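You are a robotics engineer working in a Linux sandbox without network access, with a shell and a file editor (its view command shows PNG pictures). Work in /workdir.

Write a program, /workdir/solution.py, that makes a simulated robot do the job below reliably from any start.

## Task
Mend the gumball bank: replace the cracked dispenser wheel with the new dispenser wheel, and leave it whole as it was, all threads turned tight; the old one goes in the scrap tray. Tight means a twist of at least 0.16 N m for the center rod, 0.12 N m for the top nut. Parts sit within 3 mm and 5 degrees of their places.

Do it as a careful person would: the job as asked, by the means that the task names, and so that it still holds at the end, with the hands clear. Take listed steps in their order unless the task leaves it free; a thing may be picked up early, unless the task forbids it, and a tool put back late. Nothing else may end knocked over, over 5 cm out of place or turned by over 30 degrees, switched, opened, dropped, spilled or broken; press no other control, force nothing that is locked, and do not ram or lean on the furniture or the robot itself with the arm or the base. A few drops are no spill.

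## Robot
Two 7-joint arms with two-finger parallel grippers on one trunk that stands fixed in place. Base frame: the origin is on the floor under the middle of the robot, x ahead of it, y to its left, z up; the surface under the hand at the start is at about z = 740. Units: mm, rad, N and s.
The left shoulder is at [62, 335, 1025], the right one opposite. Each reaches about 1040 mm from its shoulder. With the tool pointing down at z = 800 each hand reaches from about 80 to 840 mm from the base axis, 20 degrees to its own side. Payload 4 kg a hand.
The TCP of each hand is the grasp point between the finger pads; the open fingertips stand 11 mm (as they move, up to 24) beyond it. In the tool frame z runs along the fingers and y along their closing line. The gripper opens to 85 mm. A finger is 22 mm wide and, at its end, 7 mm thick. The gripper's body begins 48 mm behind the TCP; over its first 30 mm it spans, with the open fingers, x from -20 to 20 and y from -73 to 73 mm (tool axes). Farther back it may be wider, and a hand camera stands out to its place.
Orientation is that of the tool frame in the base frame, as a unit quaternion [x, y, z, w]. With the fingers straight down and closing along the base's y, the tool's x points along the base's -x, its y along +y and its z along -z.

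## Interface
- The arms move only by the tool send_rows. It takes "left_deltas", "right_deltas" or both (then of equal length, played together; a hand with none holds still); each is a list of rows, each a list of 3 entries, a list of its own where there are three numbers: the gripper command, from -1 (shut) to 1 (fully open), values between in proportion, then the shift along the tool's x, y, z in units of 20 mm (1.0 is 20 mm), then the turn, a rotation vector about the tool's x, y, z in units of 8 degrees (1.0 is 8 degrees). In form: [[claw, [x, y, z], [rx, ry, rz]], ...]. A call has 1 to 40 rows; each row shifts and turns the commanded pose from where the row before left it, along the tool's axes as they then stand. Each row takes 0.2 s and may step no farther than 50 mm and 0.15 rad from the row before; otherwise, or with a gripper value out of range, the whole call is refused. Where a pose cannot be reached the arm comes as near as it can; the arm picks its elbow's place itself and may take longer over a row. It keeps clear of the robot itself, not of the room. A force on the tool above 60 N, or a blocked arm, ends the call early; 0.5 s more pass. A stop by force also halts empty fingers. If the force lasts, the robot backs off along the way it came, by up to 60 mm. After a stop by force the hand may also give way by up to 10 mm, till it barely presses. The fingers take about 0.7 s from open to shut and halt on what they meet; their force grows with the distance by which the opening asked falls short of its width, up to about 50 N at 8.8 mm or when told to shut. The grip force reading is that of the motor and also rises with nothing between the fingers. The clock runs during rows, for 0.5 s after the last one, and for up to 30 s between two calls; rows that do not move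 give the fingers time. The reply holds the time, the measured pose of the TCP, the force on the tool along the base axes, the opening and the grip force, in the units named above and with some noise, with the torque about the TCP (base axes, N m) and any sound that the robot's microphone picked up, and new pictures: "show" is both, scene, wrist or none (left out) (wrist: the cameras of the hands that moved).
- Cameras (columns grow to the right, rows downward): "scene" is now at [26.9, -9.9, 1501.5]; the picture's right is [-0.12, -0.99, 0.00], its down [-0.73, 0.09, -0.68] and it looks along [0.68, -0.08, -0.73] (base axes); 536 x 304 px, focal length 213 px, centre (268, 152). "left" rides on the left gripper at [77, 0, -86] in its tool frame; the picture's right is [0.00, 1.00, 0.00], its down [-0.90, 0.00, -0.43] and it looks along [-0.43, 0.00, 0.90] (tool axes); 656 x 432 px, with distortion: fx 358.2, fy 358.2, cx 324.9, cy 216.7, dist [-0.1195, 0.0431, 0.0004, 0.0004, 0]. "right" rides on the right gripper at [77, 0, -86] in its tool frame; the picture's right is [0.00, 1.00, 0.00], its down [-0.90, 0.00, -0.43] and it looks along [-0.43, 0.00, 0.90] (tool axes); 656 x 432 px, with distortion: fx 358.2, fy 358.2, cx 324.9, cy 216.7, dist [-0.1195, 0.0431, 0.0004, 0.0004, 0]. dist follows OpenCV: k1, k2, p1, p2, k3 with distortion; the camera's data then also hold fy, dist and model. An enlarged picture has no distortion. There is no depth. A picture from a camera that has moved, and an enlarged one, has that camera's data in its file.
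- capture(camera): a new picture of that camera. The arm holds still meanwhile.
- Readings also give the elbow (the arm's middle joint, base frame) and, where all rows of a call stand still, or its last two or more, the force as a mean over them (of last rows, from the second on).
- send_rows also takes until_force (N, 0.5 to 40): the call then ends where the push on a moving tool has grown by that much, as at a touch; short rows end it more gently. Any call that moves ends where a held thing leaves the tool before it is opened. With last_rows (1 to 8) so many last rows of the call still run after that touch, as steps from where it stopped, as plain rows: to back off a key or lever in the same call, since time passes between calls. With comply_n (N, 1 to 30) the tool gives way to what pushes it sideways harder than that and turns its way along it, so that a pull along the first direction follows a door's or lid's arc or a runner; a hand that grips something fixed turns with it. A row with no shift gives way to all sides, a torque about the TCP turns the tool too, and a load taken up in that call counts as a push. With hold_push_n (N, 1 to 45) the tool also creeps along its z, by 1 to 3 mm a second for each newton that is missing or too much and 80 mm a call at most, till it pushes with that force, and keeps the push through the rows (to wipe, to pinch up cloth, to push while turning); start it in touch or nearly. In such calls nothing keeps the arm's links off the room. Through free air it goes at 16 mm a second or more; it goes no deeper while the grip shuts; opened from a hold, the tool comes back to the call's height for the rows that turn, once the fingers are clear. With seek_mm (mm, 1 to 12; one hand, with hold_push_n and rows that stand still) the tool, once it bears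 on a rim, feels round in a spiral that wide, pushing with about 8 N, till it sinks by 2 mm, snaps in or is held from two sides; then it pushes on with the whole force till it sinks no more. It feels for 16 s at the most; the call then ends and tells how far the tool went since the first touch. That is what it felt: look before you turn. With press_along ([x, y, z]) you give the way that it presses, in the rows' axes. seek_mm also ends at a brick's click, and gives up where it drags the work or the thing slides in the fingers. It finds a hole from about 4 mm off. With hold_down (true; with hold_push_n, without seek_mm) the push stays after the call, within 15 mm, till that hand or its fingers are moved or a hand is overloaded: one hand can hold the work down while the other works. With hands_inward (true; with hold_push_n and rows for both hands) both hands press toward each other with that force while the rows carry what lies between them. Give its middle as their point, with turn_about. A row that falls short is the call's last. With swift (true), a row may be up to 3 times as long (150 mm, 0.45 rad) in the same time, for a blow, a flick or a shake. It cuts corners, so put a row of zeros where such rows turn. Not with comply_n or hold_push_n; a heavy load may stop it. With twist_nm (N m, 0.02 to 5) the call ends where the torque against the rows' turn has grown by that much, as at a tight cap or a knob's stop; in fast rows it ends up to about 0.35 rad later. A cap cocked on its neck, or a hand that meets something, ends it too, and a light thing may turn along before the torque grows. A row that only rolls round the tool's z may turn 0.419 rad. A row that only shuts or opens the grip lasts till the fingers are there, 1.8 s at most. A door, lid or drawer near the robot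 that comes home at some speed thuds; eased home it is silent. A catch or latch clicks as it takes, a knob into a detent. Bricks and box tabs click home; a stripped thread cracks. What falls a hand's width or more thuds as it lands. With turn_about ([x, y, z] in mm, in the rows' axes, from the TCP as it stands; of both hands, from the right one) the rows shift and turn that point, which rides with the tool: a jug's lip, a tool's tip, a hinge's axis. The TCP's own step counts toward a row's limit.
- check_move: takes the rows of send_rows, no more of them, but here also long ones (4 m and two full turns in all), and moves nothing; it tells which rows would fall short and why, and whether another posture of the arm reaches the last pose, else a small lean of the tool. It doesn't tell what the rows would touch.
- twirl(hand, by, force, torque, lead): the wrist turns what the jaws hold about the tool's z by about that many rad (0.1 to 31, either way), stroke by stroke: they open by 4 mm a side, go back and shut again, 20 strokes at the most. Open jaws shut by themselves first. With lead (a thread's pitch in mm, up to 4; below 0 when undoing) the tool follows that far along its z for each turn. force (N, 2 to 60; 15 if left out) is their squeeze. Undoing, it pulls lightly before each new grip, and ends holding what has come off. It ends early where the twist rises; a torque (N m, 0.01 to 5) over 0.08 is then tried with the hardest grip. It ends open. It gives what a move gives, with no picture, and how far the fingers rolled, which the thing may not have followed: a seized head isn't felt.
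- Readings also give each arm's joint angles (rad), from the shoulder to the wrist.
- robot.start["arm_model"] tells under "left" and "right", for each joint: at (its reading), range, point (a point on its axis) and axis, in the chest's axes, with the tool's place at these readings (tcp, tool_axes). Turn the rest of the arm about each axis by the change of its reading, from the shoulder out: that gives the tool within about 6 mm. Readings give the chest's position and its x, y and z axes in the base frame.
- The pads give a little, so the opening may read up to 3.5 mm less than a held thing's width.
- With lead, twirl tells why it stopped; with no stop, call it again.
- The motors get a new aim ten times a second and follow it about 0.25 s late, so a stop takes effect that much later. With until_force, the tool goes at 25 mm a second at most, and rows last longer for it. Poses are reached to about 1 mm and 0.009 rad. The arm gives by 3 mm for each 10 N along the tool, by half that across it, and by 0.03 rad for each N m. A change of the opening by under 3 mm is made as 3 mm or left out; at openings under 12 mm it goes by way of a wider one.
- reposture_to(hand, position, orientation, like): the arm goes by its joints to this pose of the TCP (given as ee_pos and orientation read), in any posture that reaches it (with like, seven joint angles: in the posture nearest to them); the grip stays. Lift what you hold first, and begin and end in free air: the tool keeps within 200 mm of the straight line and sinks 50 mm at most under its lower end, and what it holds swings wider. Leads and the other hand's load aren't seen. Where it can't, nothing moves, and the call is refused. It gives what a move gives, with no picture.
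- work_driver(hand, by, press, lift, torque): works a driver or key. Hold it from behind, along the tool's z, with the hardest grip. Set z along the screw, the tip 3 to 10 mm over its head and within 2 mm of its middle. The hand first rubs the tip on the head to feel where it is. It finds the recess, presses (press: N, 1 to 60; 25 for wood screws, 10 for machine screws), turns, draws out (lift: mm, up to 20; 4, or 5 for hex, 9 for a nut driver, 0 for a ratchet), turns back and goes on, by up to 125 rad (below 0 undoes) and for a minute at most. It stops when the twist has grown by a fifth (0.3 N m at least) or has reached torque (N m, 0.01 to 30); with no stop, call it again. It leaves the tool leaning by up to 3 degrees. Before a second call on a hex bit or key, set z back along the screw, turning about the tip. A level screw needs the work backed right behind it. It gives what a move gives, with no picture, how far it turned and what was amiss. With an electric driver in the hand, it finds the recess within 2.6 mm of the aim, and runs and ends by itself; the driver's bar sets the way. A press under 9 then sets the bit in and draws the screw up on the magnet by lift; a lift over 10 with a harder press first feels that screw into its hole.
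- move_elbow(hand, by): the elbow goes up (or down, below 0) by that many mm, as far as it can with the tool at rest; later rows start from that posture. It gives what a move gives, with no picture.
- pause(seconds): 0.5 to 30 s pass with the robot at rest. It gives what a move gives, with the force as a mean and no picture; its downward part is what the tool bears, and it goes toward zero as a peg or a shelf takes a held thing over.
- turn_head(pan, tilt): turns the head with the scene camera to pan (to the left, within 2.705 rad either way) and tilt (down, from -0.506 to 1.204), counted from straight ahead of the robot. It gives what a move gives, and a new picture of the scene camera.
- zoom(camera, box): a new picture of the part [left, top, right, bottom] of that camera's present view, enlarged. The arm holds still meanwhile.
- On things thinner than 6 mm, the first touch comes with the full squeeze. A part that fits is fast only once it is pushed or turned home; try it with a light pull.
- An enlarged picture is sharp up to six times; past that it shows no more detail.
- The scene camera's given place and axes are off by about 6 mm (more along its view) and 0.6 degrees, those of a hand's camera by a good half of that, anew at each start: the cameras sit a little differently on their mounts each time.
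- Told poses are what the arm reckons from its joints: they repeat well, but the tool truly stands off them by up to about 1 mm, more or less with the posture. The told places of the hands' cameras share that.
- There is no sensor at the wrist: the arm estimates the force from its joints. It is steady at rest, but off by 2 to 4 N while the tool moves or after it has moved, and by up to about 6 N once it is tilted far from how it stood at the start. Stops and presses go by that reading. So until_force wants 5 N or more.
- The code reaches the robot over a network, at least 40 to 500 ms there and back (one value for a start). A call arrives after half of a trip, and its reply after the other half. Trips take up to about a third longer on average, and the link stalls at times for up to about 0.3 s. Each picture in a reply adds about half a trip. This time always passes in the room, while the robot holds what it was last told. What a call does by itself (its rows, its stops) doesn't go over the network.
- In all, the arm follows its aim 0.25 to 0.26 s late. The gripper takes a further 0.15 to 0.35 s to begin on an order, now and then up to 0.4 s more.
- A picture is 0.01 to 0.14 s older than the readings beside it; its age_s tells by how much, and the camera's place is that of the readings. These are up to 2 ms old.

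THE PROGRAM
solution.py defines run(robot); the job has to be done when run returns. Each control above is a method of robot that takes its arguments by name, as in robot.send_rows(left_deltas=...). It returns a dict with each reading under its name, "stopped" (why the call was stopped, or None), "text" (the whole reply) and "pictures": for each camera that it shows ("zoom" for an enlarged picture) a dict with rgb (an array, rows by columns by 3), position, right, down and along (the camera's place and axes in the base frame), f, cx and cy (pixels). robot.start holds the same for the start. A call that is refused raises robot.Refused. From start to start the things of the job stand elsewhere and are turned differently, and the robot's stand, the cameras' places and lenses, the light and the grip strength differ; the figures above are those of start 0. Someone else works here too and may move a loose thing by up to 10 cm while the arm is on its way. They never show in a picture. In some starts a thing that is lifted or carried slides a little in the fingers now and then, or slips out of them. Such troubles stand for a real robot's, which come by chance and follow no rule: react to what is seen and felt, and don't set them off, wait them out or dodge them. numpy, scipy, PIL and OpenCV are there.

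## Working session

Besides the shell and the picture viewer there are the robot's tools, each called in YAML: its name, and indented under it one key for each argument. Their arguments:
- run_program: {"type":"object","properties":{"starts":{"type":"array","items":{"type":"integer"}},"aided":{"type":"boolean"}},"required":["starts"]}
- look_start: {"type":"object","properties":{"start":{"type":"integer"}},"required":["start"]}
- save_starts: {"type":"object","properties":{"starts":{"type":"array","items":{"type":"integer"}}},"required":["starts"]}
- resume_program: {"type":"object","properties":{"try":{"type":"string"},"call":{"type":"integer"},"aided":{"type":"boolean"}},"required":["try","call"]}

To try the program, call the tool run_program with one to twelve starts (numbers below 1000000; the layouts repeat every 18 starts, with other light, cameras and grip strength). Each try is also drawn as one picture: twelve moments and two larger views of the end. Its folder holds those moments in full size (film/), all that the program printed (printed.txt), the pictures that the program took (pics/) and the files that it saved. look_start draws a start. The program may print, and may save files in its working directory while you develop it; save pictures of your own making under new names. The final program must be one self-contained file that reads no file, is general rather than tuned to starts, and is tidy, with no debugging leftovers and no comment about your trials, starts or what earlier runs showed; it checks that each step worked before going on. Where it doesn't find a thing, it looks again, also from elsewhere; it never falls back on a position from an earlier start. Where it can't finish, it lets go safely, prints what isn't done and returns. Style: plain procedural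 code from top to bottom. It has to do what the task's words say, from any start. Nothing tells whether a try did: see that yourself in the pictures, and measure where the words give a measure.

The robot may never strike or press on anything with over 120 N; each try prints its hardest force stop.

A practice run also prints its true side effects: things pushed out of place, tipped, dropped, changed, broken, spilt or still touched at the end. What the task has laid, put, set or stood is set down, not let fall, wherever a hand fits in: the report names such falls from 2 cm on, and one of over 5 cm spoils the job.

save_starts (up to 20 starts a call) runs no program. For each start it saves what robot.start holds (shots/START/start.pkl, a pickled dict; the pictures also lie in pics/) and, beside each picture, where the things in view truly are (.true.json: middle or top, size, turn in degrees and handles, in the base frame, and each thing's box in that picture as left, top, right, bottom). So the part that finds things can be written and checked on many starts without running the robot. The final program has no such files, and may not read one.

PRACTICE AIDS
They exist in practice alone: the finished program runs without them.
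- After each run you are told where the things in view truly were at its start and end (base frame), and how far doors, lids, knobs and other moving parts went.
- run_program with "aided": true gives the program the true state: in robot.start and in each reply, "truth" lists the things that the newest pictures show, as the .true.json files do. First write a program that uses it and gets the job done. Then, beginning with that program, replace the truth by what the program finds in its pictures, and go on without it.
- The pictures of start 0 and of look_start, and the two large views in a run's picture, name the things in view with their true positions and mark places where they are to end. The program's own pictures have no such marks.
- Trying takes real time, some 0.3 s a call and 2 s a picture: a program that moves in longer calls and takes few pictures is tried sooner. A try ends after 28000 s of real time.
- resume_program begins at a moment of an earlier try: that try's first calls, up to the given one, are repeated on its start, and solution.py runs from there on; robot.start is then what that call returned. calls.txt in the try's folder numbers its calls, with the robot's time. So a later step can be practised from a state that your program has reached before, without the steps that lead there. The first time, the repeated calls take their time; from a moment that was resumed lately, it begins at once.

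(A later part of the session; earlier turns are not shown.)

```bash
        unscrew(hand, name)
    else:
        close_on(hand, name, seen)
    state.stack.remove(name)
    start = state.arms[hand].aim
    rises = np.linspace(0, stack_top() + 12 - foot_height(hand), 7)[1:]
    move(hand, *[within_reach(hand, raised(start, rise)) for rise in rises], step=12)


def put_on(hand):
    """Lowers the held part over the post or the rod onto its seat, or onto the start of its thread."""
    name = state.arms[hand].load.name
    part, yaw = PARTS[name], SIDE[hand] * (2.6 if name in TWIST else np.pi / 2) + (2.65 if name in TWIST else 0)
    seat = state.table + part.seat + (THREAD if name in TWIST else 0)

    def over_axis(z):
        turn = yaw
        if part.period:
            lying = yaw_of(compose(pointing_down(STILL, yaw), state.arms[hand].load.pose))
            turn += wrap(state.yaws[part.shape] - lying, part.period)
        return within_reach(hand, carrying_upright(hand, state.bank, z, turn))

    see_load(hand)
    travel(hand, over_axis(stack_top() + 14))
    for _ in range(2):
        see_load(hand)
        move(hand, over_axis(stack_top() + 4), step=8)
        feel_to(hand, *[over_axis(z) for z in np.linspace(stack_top() + 4, seat - 4, 8)[1:]], step=4)
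        if foot_height(hand) > seat + 1.0:
            send(hand, [row(hand)] * 3, free=False, hold_push_n=8, seek_mm=4)
        if abs(foot_height(hand) - seat) < 1.6 and (name not in TWIST or start_thread(hand)):
            state.stack.append(name)
            return True
        move(hand, within_reach(hand, raised(state.arms[hand].aim, stack_top() + 14 - foot_height(hand))), step=10)
        travel(hand, over_axis(stack_top() + 14))
    return False


def take_off(hand, name):
    lift_off(hand, name)
    park(hand, both_hands=name == 'old')


def fit_in(hand, name):
    for _ in range(3):
        pick_up(hand, name)
        if put_on(hand):
            break
        park(hand)
        hover_over_bank(hand, SIDE[hand] * np.pi / 2)
    else:
        raise Trouble(f'the {PARTS[name].label} does not go onto its seat')
    if name in TWIST:
        tighten(hand, name)
    else:
        let_go(hand)
        move(hand, raised(state.arms[hand].aim, stack_top() + 38 - tool_pose(hand)[0][2]))
    if not see_on_bank(hand, name):
        raise Trouble(f'the {PARTS[name].label} was not seen on its seat')
    measure_axis(hand)


def find_tray():
    """Finds the tray again with the head camera."""
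    view = look('scene', state.tray[0], 200)
    for pose in candidates(view, 'tray', TRAY.colour, state.tray[0], 150):
        turns = [nudged(pose, [0, 0, 0, 0, 0, turn]) for turn in (0, np.pi / 2)]
        seen, share = max((refine(view, [('tray', 0)], turn, [4, 4, 0, 0, 0, 0.1]) for turn in turns),
                          key=lambda fit: fit[1])
        if convincing('tray', share):
            state.tray = seen
            return True
    return False


def scrap_old_wheel(worker):
    """Lays the cracked wheel in the tray, with whichever hand is nearer to the tray."""
    hand = min(SIDE, key=lambda side: norm((state.arms[side].shoulder - state.tray[0])[:2]))
    if hand != worker:
        rest(worker)
        place = calibrate(hand, [('wheel', 0)], state.places['old'], PARTS['old'].height + 10)
    pick_up(hand, 'old')
    yaw = SIDE[hand] * np.pi / 2
    for _ in range(4):
        place = state.tray[0][:2]
        travel(hand, carrying_upright(hand, place, state.table + 110, yaw))
        if not find_tray():
            raise Trouble('the scrap tray was not found')
        if norm(state.tray[0][:2] - place) < 15:
            place = state.tray[0][:2]
            move(hand, within_reach(hand, carrying_upright(hand, place, state.table + TRAY.height + 10, yaw)))
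            if lower_onto(hand, place, state.table + TRAY.floor, yaw):
                break
    else:
        raise Trouble('the cracked wheel could not be set down in the tray')
    let_go(hand)
    move(hand, within_reach(hand, raised(state.arms[hand].aim, 60)))
    if hand != worker:
        rest(hand)


def set_up(robot):
    start = robot.start
    state.__dict__.update(robot=robot, readings=dict(start), arms={}, table=740.0, bank=None, tray=None, places={},
                          yaws={}, clutter=[], stack=['old', *ABOVE_WHEEL], scene_correction=np.zeros(6))
    for hand in SIDE:
        model, camera = start['arm_model'][hand], make_view(start['pictures'][hand])
        shoulder, elbow, wrist = np.array(model['point'])[[1, 3, 5]]
        state.arms[hand] = SimpleNamespace(
            shoulder=start['chest position'] + shoulder @ np.array(start['chest axes']),
            length=norm(elbow - shoulder) + norm(wrist - elbow), hand_length=norm(model['tcp'] - wrist),
            camera=camera, mount=compose(invert(tool_pose(hand)), camera.told), correction=np.zeros(6),
            aim=tool_pose(hand), moves=1, opening=85.0, load=None)


def run(robot):
    set_up(robot)
    survey()
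    hand = min(SIDE, key=lambda side: norm(state.arms[side].shoulder[:2] - state.bank) + 40 * SIDE[side])
    find_bank(hand)
    for name in reversed(list(state.stack)):
        take_off(hand, name)
    scrap_old_wheel(hand)
    for name in ('new', *ABOVE_WHEEL):
        fit_in(hand, name)
    rest(hand)
    print('Done.')
E
cat > dev/hook.py <<'E'


# ======== development hook ========
import traceback, pickle, functools, time as _time
_LOG = open('log.txt', 'w'); _D = SimpleNamespace(depth=0, truth={}, calls=0, pic=None)
_NAMES = {'old': 'cracked dispenser wheel', 'new': 'new dispenser wheel', 'cone': 'baffle cone', 'star': 'stirrer star', 'rod': 'center rod', 'globe': 'clear globe', 'collar': 'neck collar', 'lid': 'domed lid', 'nut': 'top nut'}
def _log(*a):
    print(f"{_D.calls:4d} {getattr(state, 'readings', {}).get('t', 0):6.1f} " + '  ' * _D.depth + ' '.join(str(x) for x in a), file=_LOG, flush=True)
def _s(x):
    if isinstance(x, tuple) and len(x) == 2 and getattr(x[1], 'shape', None) == (3, 3):
        z = x[1][:, 2] * np.sign(x[1][2, 2])
        return f'<{x[0][0]:.1f},{x[0][1]:.1f},{x[0][2]:.1f} y{np.degrees(yaw_of(x if x[1][2, 2] > 0 else (0, x[1] @ DOWN))):.1f} t{np.degrees(z[0]):.1f},{np.degrees(z[1]):.1f}{"v" if x[1][2, 2] < 0 else ""}>'
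    if isinstance(x, SimpleNamespace): return '.'
    if isinstance(x, np.ndarray): return str(np.round(x, 2).tolist()) if x.size < 12 else '[..]'
    if isinstance(x, (list, tuple)): return '(' + ' '.join(_s(i) for i in x[:4]) + ')'
    if isinstance(x, float): return f'{x:.2f}'
    return str(x)
def _truth(name):
    t = _D.truth.get(_NAMES.get(name))
    return f"T{t['centre']} y{t['yaw']} t{t['tilt']} z{t['foot_top_z'][0]}" if t else ''
def _wrap(name, mode):
    f = globals().get(name)
    if f is None: return
    @functools.wraps(f)
    def g(*a, **k):
        if mode == 'block': _log('>', name, *map(_s, a[:3])); _D.depth += 1
        try: r = f(*a, **k)
        except BaseException as e:
            _log('!', name, type(e).__name__, e); raise
        finally:
            if mode == 'block': _D.depth -= 1
        if mode == 'block':
            if r is not None: _log('<', name, _s(r))
        elif name == 'refine':
            _log('refine', a[1][0][0], _s(r[0]), f'q={r[1]:.2f}', 'from', _s(a[2]), 'pic', getattr(a[0], 'pic', None))
            v = a[0]; _FITS.append(dict(pic=getattr(v, 'pic', None), view={k: getattr(v, k) for k in ('told', 'pose', 'fingers', 'fx', 'fy', 'cx', 'cy', 'dist')}, args=a[1:], kw=k, out=r, truth=dict(_D.truth)))
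        elif name == 'make_view': r.pic = _D.pic
        elif name == 'see_load':
            l = state.arms[a[0]].load; _log('load', l.name, r, _s((l.pose[0], DOWN @ l.pose[1])), _truth(l.name))
        elif name == 'fit_part': _log('fit', a[1], r is not None, _truth(a[1]))
        elif name == 'feel_to':
            l = state.arms[a[0]].load; _log('feel', r, _s(tool_pose(a[0])), 'foot %.1f' % foot_height(a[0]) if l else '', state.readings[a[0] + '_contact_force'])
        else: _log(name, *map(_s, a), '->', _s(r))
        return r
    globals()[name] = g
_FITS = []
for _n in 'survey find_bank calibrate search_bank search_table take_off lift_off fit_in pick_up park put_on unscrew tighten scrap_old_wheel start_thread touch_top find_tray stand_up recover mend'.split(): _wrap(_n, 'block')
for _n in 'refine make_view see_load fit_part feel_to comes_up free_spot candidates likeness_ close_on'.split(): _wrap(_n, 'line')
class _Robot:
    def __init__(s, r): s._r = r; s.start = r.start; s.Refused = r.Refused
    def __getattr__(s, n):
        def call(**k):
            r = getattr(s._r, n)(**k); _D.calls += 1
            for t in r.get('truth', []) or []: _D.truth[t['name']] = t
            if r.get('pictures'): _D.pic = _D.calls
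            extra = [l for l in r['text'].split('\n') if not l.startswith(('left_', 'right_', 'chest', 'head', 't:', 'truth'))]
            if n == 'twirl' or 'hold_push_n' in k or (r['stopped'] and 'as much as was asked' not in r['stopped']) or any('sound' in l.lower() or 'heard' in l.lower() for l in extra):
                h = k.get('hand') or ('left' if 'left_deltas' in k else 'right')
                _log('CALL', n, {x: y for x, y in k.items() if 'deltas' not in x}, r.get(h + '_ee_pos'), r.get(h + '_contact_force'), r.get(h + '_wrist_torque'), r.get(h + '_grip_width'), '|'.join(extra)[:330])
            return r
        return call
_run = run
def run(robot):
    try: _run(_Robot(robot))
    except Exception:
        _log(traceback.format_exc()); print(traceback.format_exc()[-400:])
    finally:
        pickle.dump(_FITS, open('fits.pkl', 'wb'))
        try: _log('END correction', {h: _s(a.correction * [1, 1, 1, 1e3, 1e3, 1e3]) for h, a in state.arms.items()}, 'table', state.table, 'bank', state.bank)
        except Exception: pass
E
cat > dev/build.sh <<'E'
#!/bin/bash
cd /workdir; cat src/*.py > solution.py; [ "$1" = final ] || cat dev/hook.py $2 >> solution.py; python3 -m py_compile solution.py && python3 -m pyflakes solution.py 2>/dev/null | head; rm -rf __pycache__; wc -l solution.py
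E
chmod +x dev/build.sh; dev/build.sh
```

```text
1337 solution.py
```

run_program:
  starts: [0]
  aided: true

```text
start 0: the program ran to its end; ended at 503 s after 241 calls; force stops 0; side effects: gb wheel old is still touched; picture: runs/013_start0/film.png
truly, at the start (base frame, mm): new dispenser wheel middle [608.0, -255.0, 750.0], turned -27.0 degrees; baffle cone middle [625.0, -100.0, 849.0], turned -90.0 degrees; stirrer star middle [625.0, -100.0, 863.0], turned -90.0 degrees; clear globe middle [625.0, -100.0, 884.0], turned -90.0 degrees; neck collar middle [625.0, -100.0, 937.0], turned -90.0 degrees; domed lid middle [625.0, -100.0, 949.0], turned -90.0 degrees; center rod middle [625.0, -100.0, 918.0], turned -90.0 degrees; top nut middle [625.0, -100.0, 967.0], turned -90.0 degrees; cracked dispenser wheel middle [625.0, -100.0, 832.0], turned -90.0 degrees; scrap top [745.0, 245.0, 744.0], turned -84.0 degrees; gumball bank stand middle [624.0, -100.0, 810.0], turned -90.0 degrees
truly, at the end (base frame, mm): new dispenser wheel middle [608.0, -255.0, 750.0], turned -27.0 degrees; baffle cone middle [460.0, -389.0, 747.0], turned -90.0 degrees; stirrer star middle [349.0, -139.0, 746.0], turned -16.0 degrees; clear globe middle [450.0, -10.0, 791.0], turned -90.0 degrees; neck collar middle [550.0, -340.0, 748.0], turned -90.0 degrees; domed lid middle [439.0, -169.0, 750.0], turned -90.0 degrees; center rod middle [369.0, -289.0, 789.0], turned 3.0 degrees; top nut middle [499.0, -249.0, 748.0], turned 33.0 degrees; cracked dispenser wheel middle [718.0, 232.0, 860.0], turned -155.0 degrees; scrap top [745.0, 245.0, 744.0], turned -84.0 degrees; scrap tray middle [745.0, 245.0, 755.0], turned -84.0 degrees; machine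 oil bottle middle [1055.0, 280.0, 793.0], turned 0.0 degrees; gumball refill jar middle [1015.0, 420.0, 803.0], turned -90.0 degrees; gumball bank stand middle [625.0, -100.0, 810.0], turned -90.0 degrees
     ~~~~^^^^^^^^^^^^^^^
  File "solution.py", line 1263, in run
    scrap_old_wheel(hand)
    ~~~~~~~~~~~~~~~^^^^^^
  File "solution.py", line 1294, in g
    try: r = f(*a, **k)
             ~^^^^^^^^^
  File "solution.py", line 1235, in scrap_old_wheel
    raise Trouble('the cracked wheel could not be set down in the tray')
<run_path>.Trouble: the cracked wheel could not be set down in the tray
```

```bash
cd /workdir && wc -l src/*.py dev/hook.py; grep -c "^def " solution.py; grep "^def " solution.py | sort | uniq -d; cut -c1-175 runs/013_start0/log.txt | sed 's/from <.*> pic/pic/' | head -230
```

```text
   76 src/a_head.py
  352 src/b_vision.py
  204 src/c_motion.py
  276 src/d_look.py
  359 src/e_job.py
   70 dev/hook.py
 1337 total
114
def run(robot):
   0    0.0 > survey
   4    7.5   candidates . wheel (0.45 0.13 0.08) [620.0, 0.0, 740.0] 660 -> (<605.0,-270.0,740.0 y0.0 t0.0,0.0> <1085.0,265.0,740.0 y60.0 t0.0,0.0>)
   4    7.5   candidates . tray (-0.13 0.57 -0.63) [620.0, 0.0, 740.0] 660 -> (<740.0,225.0,740.0 y10.0 t0.0,0.0>)
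   4    7.5 > find_bank right
   4    7.5   > calibrate right ((nut 219.30) (lid 199) (collar 189)) <620.0,-110.0,740.0 y0.0 t0.0,0.0>
   6   26.2     refine nut <624.4,-101.2,737.3 y0.0 t-0.1,-0.0> q=0.87 pic 6
   8   28.1     refine nut <624.8,-101.3,737.1 y0.0 t-0.2,-0.1> q=0.87 pic 8
  10   31.1     refine nut <625.4,-102.1,737.2 y0.0 t0.1,-0.1> q=0.88 pic 10
  12   34.1     refine nut <624.2,-101.6,737.2 y0.0 t-0.1,-0.0> q=0.93 pic 12
  14   37.8     refine nut <624.5,-100.1,736.8 y0.0 t0.0,0.2> q=0.97 pic 14
  16   41.3     refine nut <626.3,-100.2,737.0 y0.0 t0.2,0.1> q=0.97 pic 16
  18   42.9     refine nut <625.7,-100.3,737.0 y0.0 t0.2,0.0> q=0.96 pic 18
  18   42.9   < calibrate [625.55, -100.91]
  18   42.9   > touch_top right 236.30
  21   54.1     feel True <625.1,-100.4,999.5 y-89.8 t0.2,0.0v>  [-2.5, 1.2, 1.4]
  23   56.7   < touch_top -0.80
  23   56.7 > take_off right nut
  23   56.7   > lift_off right nut
  26   59.3     refine nut <625.6,-100.9,958.5 y0.0 t0.0,0.0> q=0.99 pic 26
  26   59.3     fit nut True T[625.0, -100.0, 967.0] y-90.0 t0 z959.0
  27   59.3     refine nut <625.7,-100.9,958.5 y0.0 t0.0,0.0> q=0.99 pic 27
  27   59.3     fit nut True T[625.0, -100.0, 967.0] y-90.0 t0 z959.0
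  28   61.7     feel False <625.7,-100.8,985.2 y-89.8 t-0.1,0.1v>  [-2.2, -1.1, 0.3]
  28   61.7     > unscrew right nut
  30   67.7       close_on right nut <625.6,-100.9,958.5 y0.0 t0.0,0.0> -> None
  33   79.2       close_on right nut <625.6,-100.9,959.2 y0.0 t0.0,0.0> -> None
  36   90.6       close_on right nut <625.6,-100.9,959.9 y0.0 t0.0,0.0> -> None
  39  101.9       close_on right nut <625.6,-100.9,960.6 y0.0 t0.0,0.0> -> None
  42  113.9       close_on right nut <625.6,-100.9,961.4 y0.0 t0.0,0.0> -> None
  45  125.7       close_on right nut <625.6,-100.9,962.1 y0.0 t0.0,0.0> -> None
  48  131.9       comes_up right -> False
  50  139.0       close_on right nut <625.6,-100.9,962.8 y0.0 t0.0,0.0> -> None
  53  145.2       comes_up right -> False
  55  152.0       close_on right nut <625.6,-100.9,963.5 y0.0 t0.0,0.0> -> None
  58  158.2       comes_up right -> False
  60  165.1       close_on right nut <625.6,-100.9,964.2 y0.0 t0.0,0.0> -> None
  62  170.4       comes_up right -> True
  63  172.4   > park right
  63  172.4     free_spot right nut False () -> [500.0, -250.0]
  65  175.6     refine nut <500.5,-251.8,755.6 y-141.7 t-0.5,1.2> q=0.91 pic 65
  65  175.6     fit nut True T[500.0, -251.0, 765.0] y33.0 t0 z756.0
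  65  175.6     load nut True <-1.6,0.4,28.9 y-82.0 t-1.0,0.0> T[500.0, -251.0, 765.0] y33.0 t0 z756.0
  67  178.9     feel True <499.1,-249.5,768.3 y-59.7 t0.5,-0.7v> foot 739.4 [-1.1, 0.3, -0.6]
  70  181.3     refine nut <499.7,-250.0,739.2 y-141.7 t-0.0,0.0> q=1.00 pic 70
  70  181.3     fit nut True T[499.0, -249.0, 748.0] y33.0 t0 z740.0
  70  181.3 > take_off right lid
  70  181.3   > lift_off right lid
  73  186.1     refine lid <626.2,-100.8,938.4 y0.0 t0.0,0.0> q=0.98 pic 73
  73  186.1     fit lid True T[626.0, -100.0, 949.0] y-90.0 t0 z939.0
  74  186.1     refine lid <626.2,-100.8,938.4 y0.0 t0.0,0.0> q=0.98 pic 74
  74  186.1     fit lid True T[626.0, -100.0, 949.0] y-90.0 t0 z939.0
  75  188.9     feel False <626.8,-101.7,966.3 y-90.3 t0.5,-0.0v>  [-2.0, 0.4, 0.6]
  76  190.6     close_on right lid <626.2,-100.8,938.4 y0.0 t0.0,0.0> -> None
  77  192.6   > park right
  77  192.6     free_spot right lid False () -> [440.0, -170.0]
  79  195.8     refine lid <440.1,-169.3,755.7 y0.2 t0.2,-0.2> q=1.00 pic 79
  79  195.8     fit lid True T[440.0, -169.0, 766.0] y-90.0 t0 z756.0
  79  195.8     load lid True <1.4,0.7,27.8 y90.3 t0.2,-0.4> T[440.0, -169.0, 766.0] y-90.0 t0 z756.0
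  81  199.0     feel True <439.6,-171.1,767.5 y-90.2 t0.6,-0.0v> foot 739.7 [-1.9, -0.1, 1.6]
  84  201.3     refine lid <439.9,-170.2,739.6 y0.2 t0.0,0.0> q=1.00 pic 84
  84  201.3     fit lid True T[439.0, -169.0, 750.0] y-90.0 t0 z740.0
  84  201.3 > take_off right collar
  84  201.3   > lift_off right collar
  87  206.2     refine collar <626.2,-100.7,928.4 y0.0 t0.0,0.1> q=0.99 pic 87
  87  206.2     fit collar True T[626.0, -100.0, 937.0] y-90.0 t0 z929.0
  88  206.2     refine collar <626.2,-100.8,928.4 y0.0 t0.0,0.1> q=1.00 pic 88
  88  206.2     fit collar True T[626.0, -100.0, 937.0] y-90.0 t0 z929.0
  89  209.5     feel False <626.1,-100.1,954.3 y-89.8 t0.0,-0.2v>  [-0.8, 0.1, 0.1]
  90  210.8     close_on right collar <626.2,-100.8,928.4 y0.0 t0.0,0.1> -> None
  91  212.8   > park right
  91  212.8     free_spot right collar False () -> [550.0, -340.0]
  93  216.4     refine collar <550.9,-339.4,754.3 y-0.0 t0.1,0.2> q=0.96 pic 93
  93  216.4     fit collar True T[550.0, -339.0, 763.0] y-90.0 t0 z755.0
  93  216.4     load collar True <-0.7,0.7,26.7 y89.8 t-0.4,0.2> T[550.0, -339.0, 763.0] y-90.0 t0 z755.0
  95  219.5     feel True <549.1,-339.6,766.1 y-89.7 t-0.1,-0.2v> foot 739.4 [-0.9, 0.1, 1.7]
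  98  222.1     refine collar <549.7,-340.3,739.5 y0.2 t0.0,0.1> q=0.98 pic 98
  98  222.1     fit collar True T[550.0, -340.0, 748.0] y-90.0 t0 z740.0
  98  222.1 > take_off right globe
  98  222.1   > lift_off right globe
 101  226.9     refine globe <626.0,-100.6,832.4 y0.0 t-0.0,-0.1> q=0.86 pic 101
 101  226.9     fit globe True T[625.0, -100.0, 884.0] y-90.0 t0 z833.0
 102  226.9     refine globe <626.0,-100.6,832.4 y0.0 t-0.0,-0.1> q=0.86 pic 102
 102  226.9     fit globe True T[625.0, -100.0, 884.0] y-90.0 t0 z833.0
 103  230.5     feel False <626.1,-99.9,943.6 y-90.3 t-0.2,0.3v>  [-1.9, 0.0, 0.8]
 104  231.9     close_on right globe <626.0,-100.6,832.4 y0.0 t-0.0,-0.1> -> None
 105  236.3   > park right
 105  236.3     free_spot right globe False () -> [450.0, -10.0]
 107  239.7     refine globe <450.4,-8.2,756.7 y0.0 t0.4,-0.0> q=0.96 pic 107
 107  239.7     fit globe True T[450.0, -9.0, 807.0] y-90.0 t0 z756.0
 107  239.7     load globe True <1.1,-0.0,109.9 y90.3 t0.3,0.5> T[450.0, -9.0, 807.0] y-90.0 t0 z756.0
 109  242.8     feel True <449.5,-9.8,850.9 y-89.8 t-0.5,0.3v> foot 741.0 [-1.4, -0.5, 2.7]
 112  245.2     refine globe <450.4,-10.3,739.7 y0.5 t0.1,-0.1> q=0.96 pic 112
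 112  245.2     fit globe True T[450.0, -10.0, 791.0] y-90.0 t0 z740.0
 112  245.2 > take_off right rod
 112  245.2   > lift_off right rod
 115  250.0     refine rod <625.6,-101.3,868.7 y0.0 t0.1,-0.0> q=0.91 pic 115
 115  250.0     fit rod True T[625.0, -100.0, 918.0] y-90.0 t0 z870.0
 116  250.0     refine rod <625.6,-101.2,868.7 y0.0 t0.1,-0.0> q=0.89 pic 116
 116  250.0     fit rod True T[625.0, -100.0, 918.0] y-90.0 t0 z870.0
 117  254.2     feel False <626.0,-101.3,930.2 y-90.2 t0.1,0.2v>  [1.4, -0.1, 0.8]
 117  254.2     > unscrew right rod
 119  259.1       close_on right rod <625.6,-101.3,868.7 y0.0 t0.0,0.0> -> None
 122  270.5       close_on right rod <625.6,-101.3,869.4 y0.0 t0.0,0.0> -> None
 125  282.3       close_on right rod <625.6,-101.3,870.1 y0.0 t0.0,0.0> -> None
 128  293.9       close_on right rod <625.6,-101.3,870.8 y0.0 t0.0,0.0> -> None
 131  305.4       close_on right rod <625.6,-101.3,871.6 y0.0 t0.0,0.0> -> None
 134  316.7       close_on right rod <625.6,-101.3,872.3 y0.0 t0.0,0.0> -> None
 137  322.7       comes_up right -> False
 139  330.2       close_on right rod <625.6,-101.3,873.0 y0.0 t0.0,0.0> -> None
 142  336.2       comes_up right -> False
 144  343.2       close_on right rod <625.6,-101.3,873.7 y0.0 t0.0,0.0> -> None
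 147  349.2       comes_up right -> False
 149  355.9       close_on right rod <625.6,-101.3,874.4 y0.0 t0.0,0.0> -> None
 151  361.1       comes_up right -> True
 152  363.1   > park right
 152  363.1     free_spot right rod False () -> [370.0, -290.0]
 154  367.2     refine rod <370.0,-291.0,756.3 y-172.0 t0.2,-0.6> q=0.91 pic 154
 154  367.2     fit rod True T[370.0, -291.0, 806.0] y3.0 t1 z757.0
 154  367.2     load rod True <-0.6,0.5,62.9 y-82.1 t0.4,0.2> T[370.0, -291.0, 806.0] y3.0 t1 z757.0
 156  370.5     feel True <368.5,-289.0,802.3 y-89.8 t-0.0,0.3v> foot 739.4 [-1.3, 0.9, 1.6]
 159  373.4     refine rod <368.9,-290.0,739.2 y-172.0 t0.1,-0.0> q=0.90 pic 159
 159  373.4     fit rod True T[369.0, -289.0, 789.0] y3.0 t0 z740.0
 159  373.4 > take_off right star
 159  373.4   > lift_off right star
 162  379.0     refine stand <625.4,-100.9,739.9 y0.0 t0.0,0.0> q=0.82 pic 162
 163  379.0     refine star <625.6,-100.8,856.3 y-0.0 t0.0,0.0> q=0.96 pic 163
 163  379.0     fit star True T[625.0, -100.0, 863.0] y-90.0 t0 z857.0
 164  381.8     feel False <625.6,-101.3,885.0 y-135.0 t0.0,0.3v>  [-1.7, 0.4, 0.4]
 165  383.3     close_on right star <625.6,-100.8,856.3 y-0.0 t0.0,0.0> -> None
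 166  385.3   > park right
 166  385.3     free_spot right star False () -> [350.0, -140.0]
 168  389.1     refine star <350.5,-139.7,755.8 y72.6 t-0.2,0.5> q=0.79 pic 168
 168  389.1     fit star True T[350.0, -139.0, 762.0] y-16.0 t0 z756.0
 168  389.1     load star True <-0.9,0.6,28.9 y132.9 t-0.4,0.1> T[350.0, -139.0, 762.0] y-16.0 t0 z756.0
 170  392.3     feel True <348.9,-139.2,768.3 y-60.3 t0.4,-0.5v> foot 739.3 [-2.4, -0.4, 1.4]
 173  394.7     refine star <349.7,-139.7,739.3 y75.0 t-0.0,0.0> q=0.92 pic 173
 173  394.7     fit star True T[349.0, -139.0, 746.0] y-16.0 t0 z740.0
 173  394.7 > take_off right cone
 173  394.7   > lift_off right cone
 176  400.0     refine stand <625.5,-101.1,739.8 y0.0 t0.0,0.0> q=0.78 pic 176
 177  400.0     refine cone <625.7,-101.0,841.5 y0.0 t0.0,0.0> q=0.96 pic 177
 177  400.0     fit cone True T[625.0, -100.0, 849.0] y-90.0 t0 z842.0
 178  403.3     feel False <626.2,-101.1,871.3 y-90.3 t0.1,-0.1v>  [-1.4, 0.1, 1.2]
 179  404.9     close_on right cone <625.7,-101.0,841.5 y0.0 t0.0,0.0> -> None
 180  406.9   > park right
 180  406.9     free_spot right cone False () -> [460.0, -390.0]
 182  411.3     refine cone <461.2,-389.0,754.5 y0.5 t-0.0,0.2> q=0.95 pic 182
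 182  411.3     fit cone True T[461.0, -389.0, 762.0] y-90.0 t0 z755.0
 182  411.3     load cone True <0.4,0.6,30.0 y90.3 t-0.3,-0.1> T[461.0, -389.0, 762.0] y-90.0 t0 z755.0
 184  414.4     feel True <460.5,-390.1,769.6 y-89.8 t0.1,-0.1v> foot 739.6 [-1.2, 0.7, 1.4]
 187  416.5     refine cone <459.9,-389.8,739.5 y0.5 t0.0,0.0> q=0.98 pic 187
 187  416.5     fit cone True T[460.0, -389.0, 747.0] y-90.0 t0 z740.0
 187  416.5 > take_off right old
 187  416.5   > lift_off right old
 190  422.3     refine stand <625.4,-101.0,739.8 y0.0 t0.0,0.0> q=0.78 pic 190
 191  422.3     refine wheel <626.0,-101.0,821.5 y-60.0 t0.1,0.1> q=0.94 pic 191
 191  422.3     fit old True T[626.0, -100.0, 832.0] y-90.0 t0 z822.0
 192  426.2     feel False <626.6,-101.2,854.1 y-89.8 t0.2,0.0v>  [-1.7, 1.4, 0.8]
 193  427.6     close_on right old <626.0,-101.0,821.5 y-60.0 t0.1,0.1> -> None
 194  429.6   > park right
 194  429.6     free_spot right old True () -> [480.0, 150.0]
 196  433.6     refine wheel <481.7,150.4,755.0 y-60.2 t-0.1,-0.2> q=0.90 pic 196
 196  433.6     fit old True T[481.0, 151.0, 765.0] y-90.0 t0 z755.0
 196  433.6     load old True <0.1,0.7,32.9 y29.9 t-0.2,-0.2> T[481.0, 151.0, 765.0] y-90.0 t0 z755.0
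 198  436.8     feel True <480.0,150.2,772.5 y-90.0 t0.2,-0.3v> foot 739.6 [-1.0, 0.4, 0.8]
 201  439.2     refine wheel <480.3,150.8,739.4 y-60.0 t0.0,0.1> q=0.96 pic 201
 201  439.2     fit old True T[480.0, 151.0, 750.0] y-90.0 t0 z740.0
 201  439.2 > scrap_old_wheel right
 202  446.9   > calibrate left ((wheel 0)) <480.3,150.8,739.2 y-60.0 t0.0,-0.0>
 204  451.5     refine wheel <481.2,150.4,736.6 y-60.0 t0.2,0.1> q=0.89 pic 204
 206  453.3     refine wheel <481.4,150.0,736.5 y0.0 t0.0,0.1> q=0.86 pic 206
 208  456.4     refine wheel <478.7,149.4,736.8 y0.0 t0.2,-0.0> q=0.89 pic 208
 210  459.4     refine wheel <481.3,150.2,736.7 y0.0 t0.1,0.1> q=0.88 pic 210
 212  463.0     refine wheel <480.3,153.6,736.8 y0.0 t0.0,0.0> q=0.91 pic 212
 214  466.4     refine wheel <477.4,152.8,736.8 y0.0 t0.0,-0.1> q=0.92 pic 214
 216  468.0     refine wheel <477.0,152.9,736.7 y0.0 t0.0,-0.0> q=0.91 pic 216
 216  468.0   < calibrate [479.35, 151.49]
 216  468.0   > pick_up left old
 219  473.6     refine wheel <479.4,151.6,739.0 y-59.9 t0.0,0.0> q=0.89 pic 219
 219  473.6     fit old True T[480.0, 151.0, 750.0] y-90.0 t0 z740.0
 221  476.9     feel False <479.5,151.4,772.6 y150.1 t0.1,-0.1v>  [1.2, -1.2, 1.2]
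 222  478.1     close_on left old <479.4,151.6,739.2 y-59.9 t0.0,-0.0> -> None
 224  483.2   > find_tray
 225  483.2     candidates . tray (-0.13 0.57 -0.63) [745.55, 234.09, 740.0] 150 -> (<716.1,227.5,739.2 y10.0 t0.0,0.0> <745.6,230.8,739.2 y0.0 t0.0,0.0> <798.0,237.4,739.2 y0
 225  483.2     refine tray <714.5,230.1,739.2 y7.4 t0.0,0.0> q=0.81 pic 225
 225  483.2     refine tray <716.9,228.6,739.2 y99.8 t0.0,0.0> q=0.81 pic 225
 225  483.2   < find_tray True
 226  485.8   > find_tray
 227  485.8     candidates . tray (-0.13 0.57 -0.63) [716.86, 228.61, 739.2] 150 -> (<720.1,231.9,739.2 y0.0 t0.0,0.0> <749.5,235.1,739.2 y10.0 t0.0,0.0> <749.5,195.9,739.2 y0
 227  485.8     refine tray <719.7,232.1,739.2 y1.9 t0.0,0.0> q=0.79 pic 227
 227  485.8     refine tray <720.5,233.1,739.2 y86.4 t0.0,0.0> q=0.74 pic 227
 227  485.8   < find_tray True
 229  488.3   refine wheel <719.5,233.0,779.1 y-120.0 t0.2,-0.2> q=0.91 pic 229
 229  488.3   fit old True T[720.0, 233.0, 790.0] y-150.0 t0 z780.0
 229  488.3   load old True <-0.8,-0.3,33.6 y149.9 t-0.2,-0.3> T[720.0, 233.0, 790.0] y-150.0 t0 z780.0
 231  491.2   feel True <719.2,230.6,802.2 y90.1 t-0.2,-0.0v> foot 768.6 [0.5, -0.1, 3.3]
 232  492.6   feel True <719.4,230.9,802.2 y90.0 t-0.2,-0.0v> foot 768.6 [0.4, -0.4, 1.9]
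 233  494.2   > find_tray
 234  494.2     candidates . tray (-0.13 0.57 -0.63) [719.68, 232.07, 739.2] 150 -> (<719.7,232.1,739.2 y0.0 t0.0,0.0> <749.1,235.3,739.2 y10.0 t0.0,0.0> <719.7,199.3,739.2 y0
 234  494.2     refine tray <718.7,232.0,739.2 y1.9 t0.0,0.0> q=0.80 pic 234
 234  494.2     refine tray <719.6,233.1,739.2 y87.3 t0.0,0.0> q=0.71 pic 234
 234  494.2   < find_tray True
 236  496.8   refine wheel <718.0,231.3,778.6 y-125.1 t0.6,1.3> q=0.88 pic 236
 236  496.8   fit old True T[718.0, 231.0, 790.0] y-155.0 t2 z778.0
 236  496.8   load old True <-0.2,-0.2,33.6 y144.8 t0.8,-0.8> T[718.0, 231.0, 790.0] y-155.0 t2 z778.0
 238  499.7   feel True <717.7,231.5,802.8 y89.6 t-0.8,-0.6v> foot 769.3 [-1.1, 0.9, 1.9]
 239  501.1   feel True <719.1,231.4,802.2 y89.7 t-0.8,-0.8v> foot 768.7 [1.6, 0.4, 2.1]
 240  502.9   > find_tray
 241  502.9     candidates . tray (-0.13 0.57 -0.63) [718.75, 232.02, 739.2] 150 -> (<748.2,232.0,739.2 y10.0 t0.0,0.0> <718.7,232.0,739.2 y0.0 t0.0,0.0> <744.9,268.0,739.2 y1
 241  502.9     refine tray <749.3,234.0,739.2 y7.9 t0.0,0.0> q=0.78 pic 241
 241  502.9     refine tray <744.5,229.9,739.2 y97.0 t0.0,0.0> q=0.73 pic 241
 241  502.9   < find_tray True
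 241  502.9   ! scrap_old_wheel Trouble the cracked wheel could not be set down in the tray
 241  502.9 Traceback (most recent call last):
  File "solution.py", line 1331, in run
    try: _run(_Robot(robot))
         ~~~~^^^^^^^^^^^^^^^
  File "solution.py", line 1263, in run
    scrap_old_wheel(hand)
    ~~~~~~~~~~~~~~~^^^^^^
  File "solution.py", line 1294, in g
    try: r = f(*a, **k)
             ~^^^^^^^^^
  File "solution.py", line 1235, in scrap_old_wheel
    raise Trouble('the cracked wheel could not be set down in the tray')
<run_path>.Trouble: the cracked wheel could not be set down in the tray

 241  502.9 END correction {'left': '[0.66, 1.92, -1.67, -1.55, 7.57, -6.95]', 'right': '[2.16, -0.91, -2.23, -6.07, -4.24, -3.36]'} table 739.2 bank [ 625.44532224 -101.02330
```

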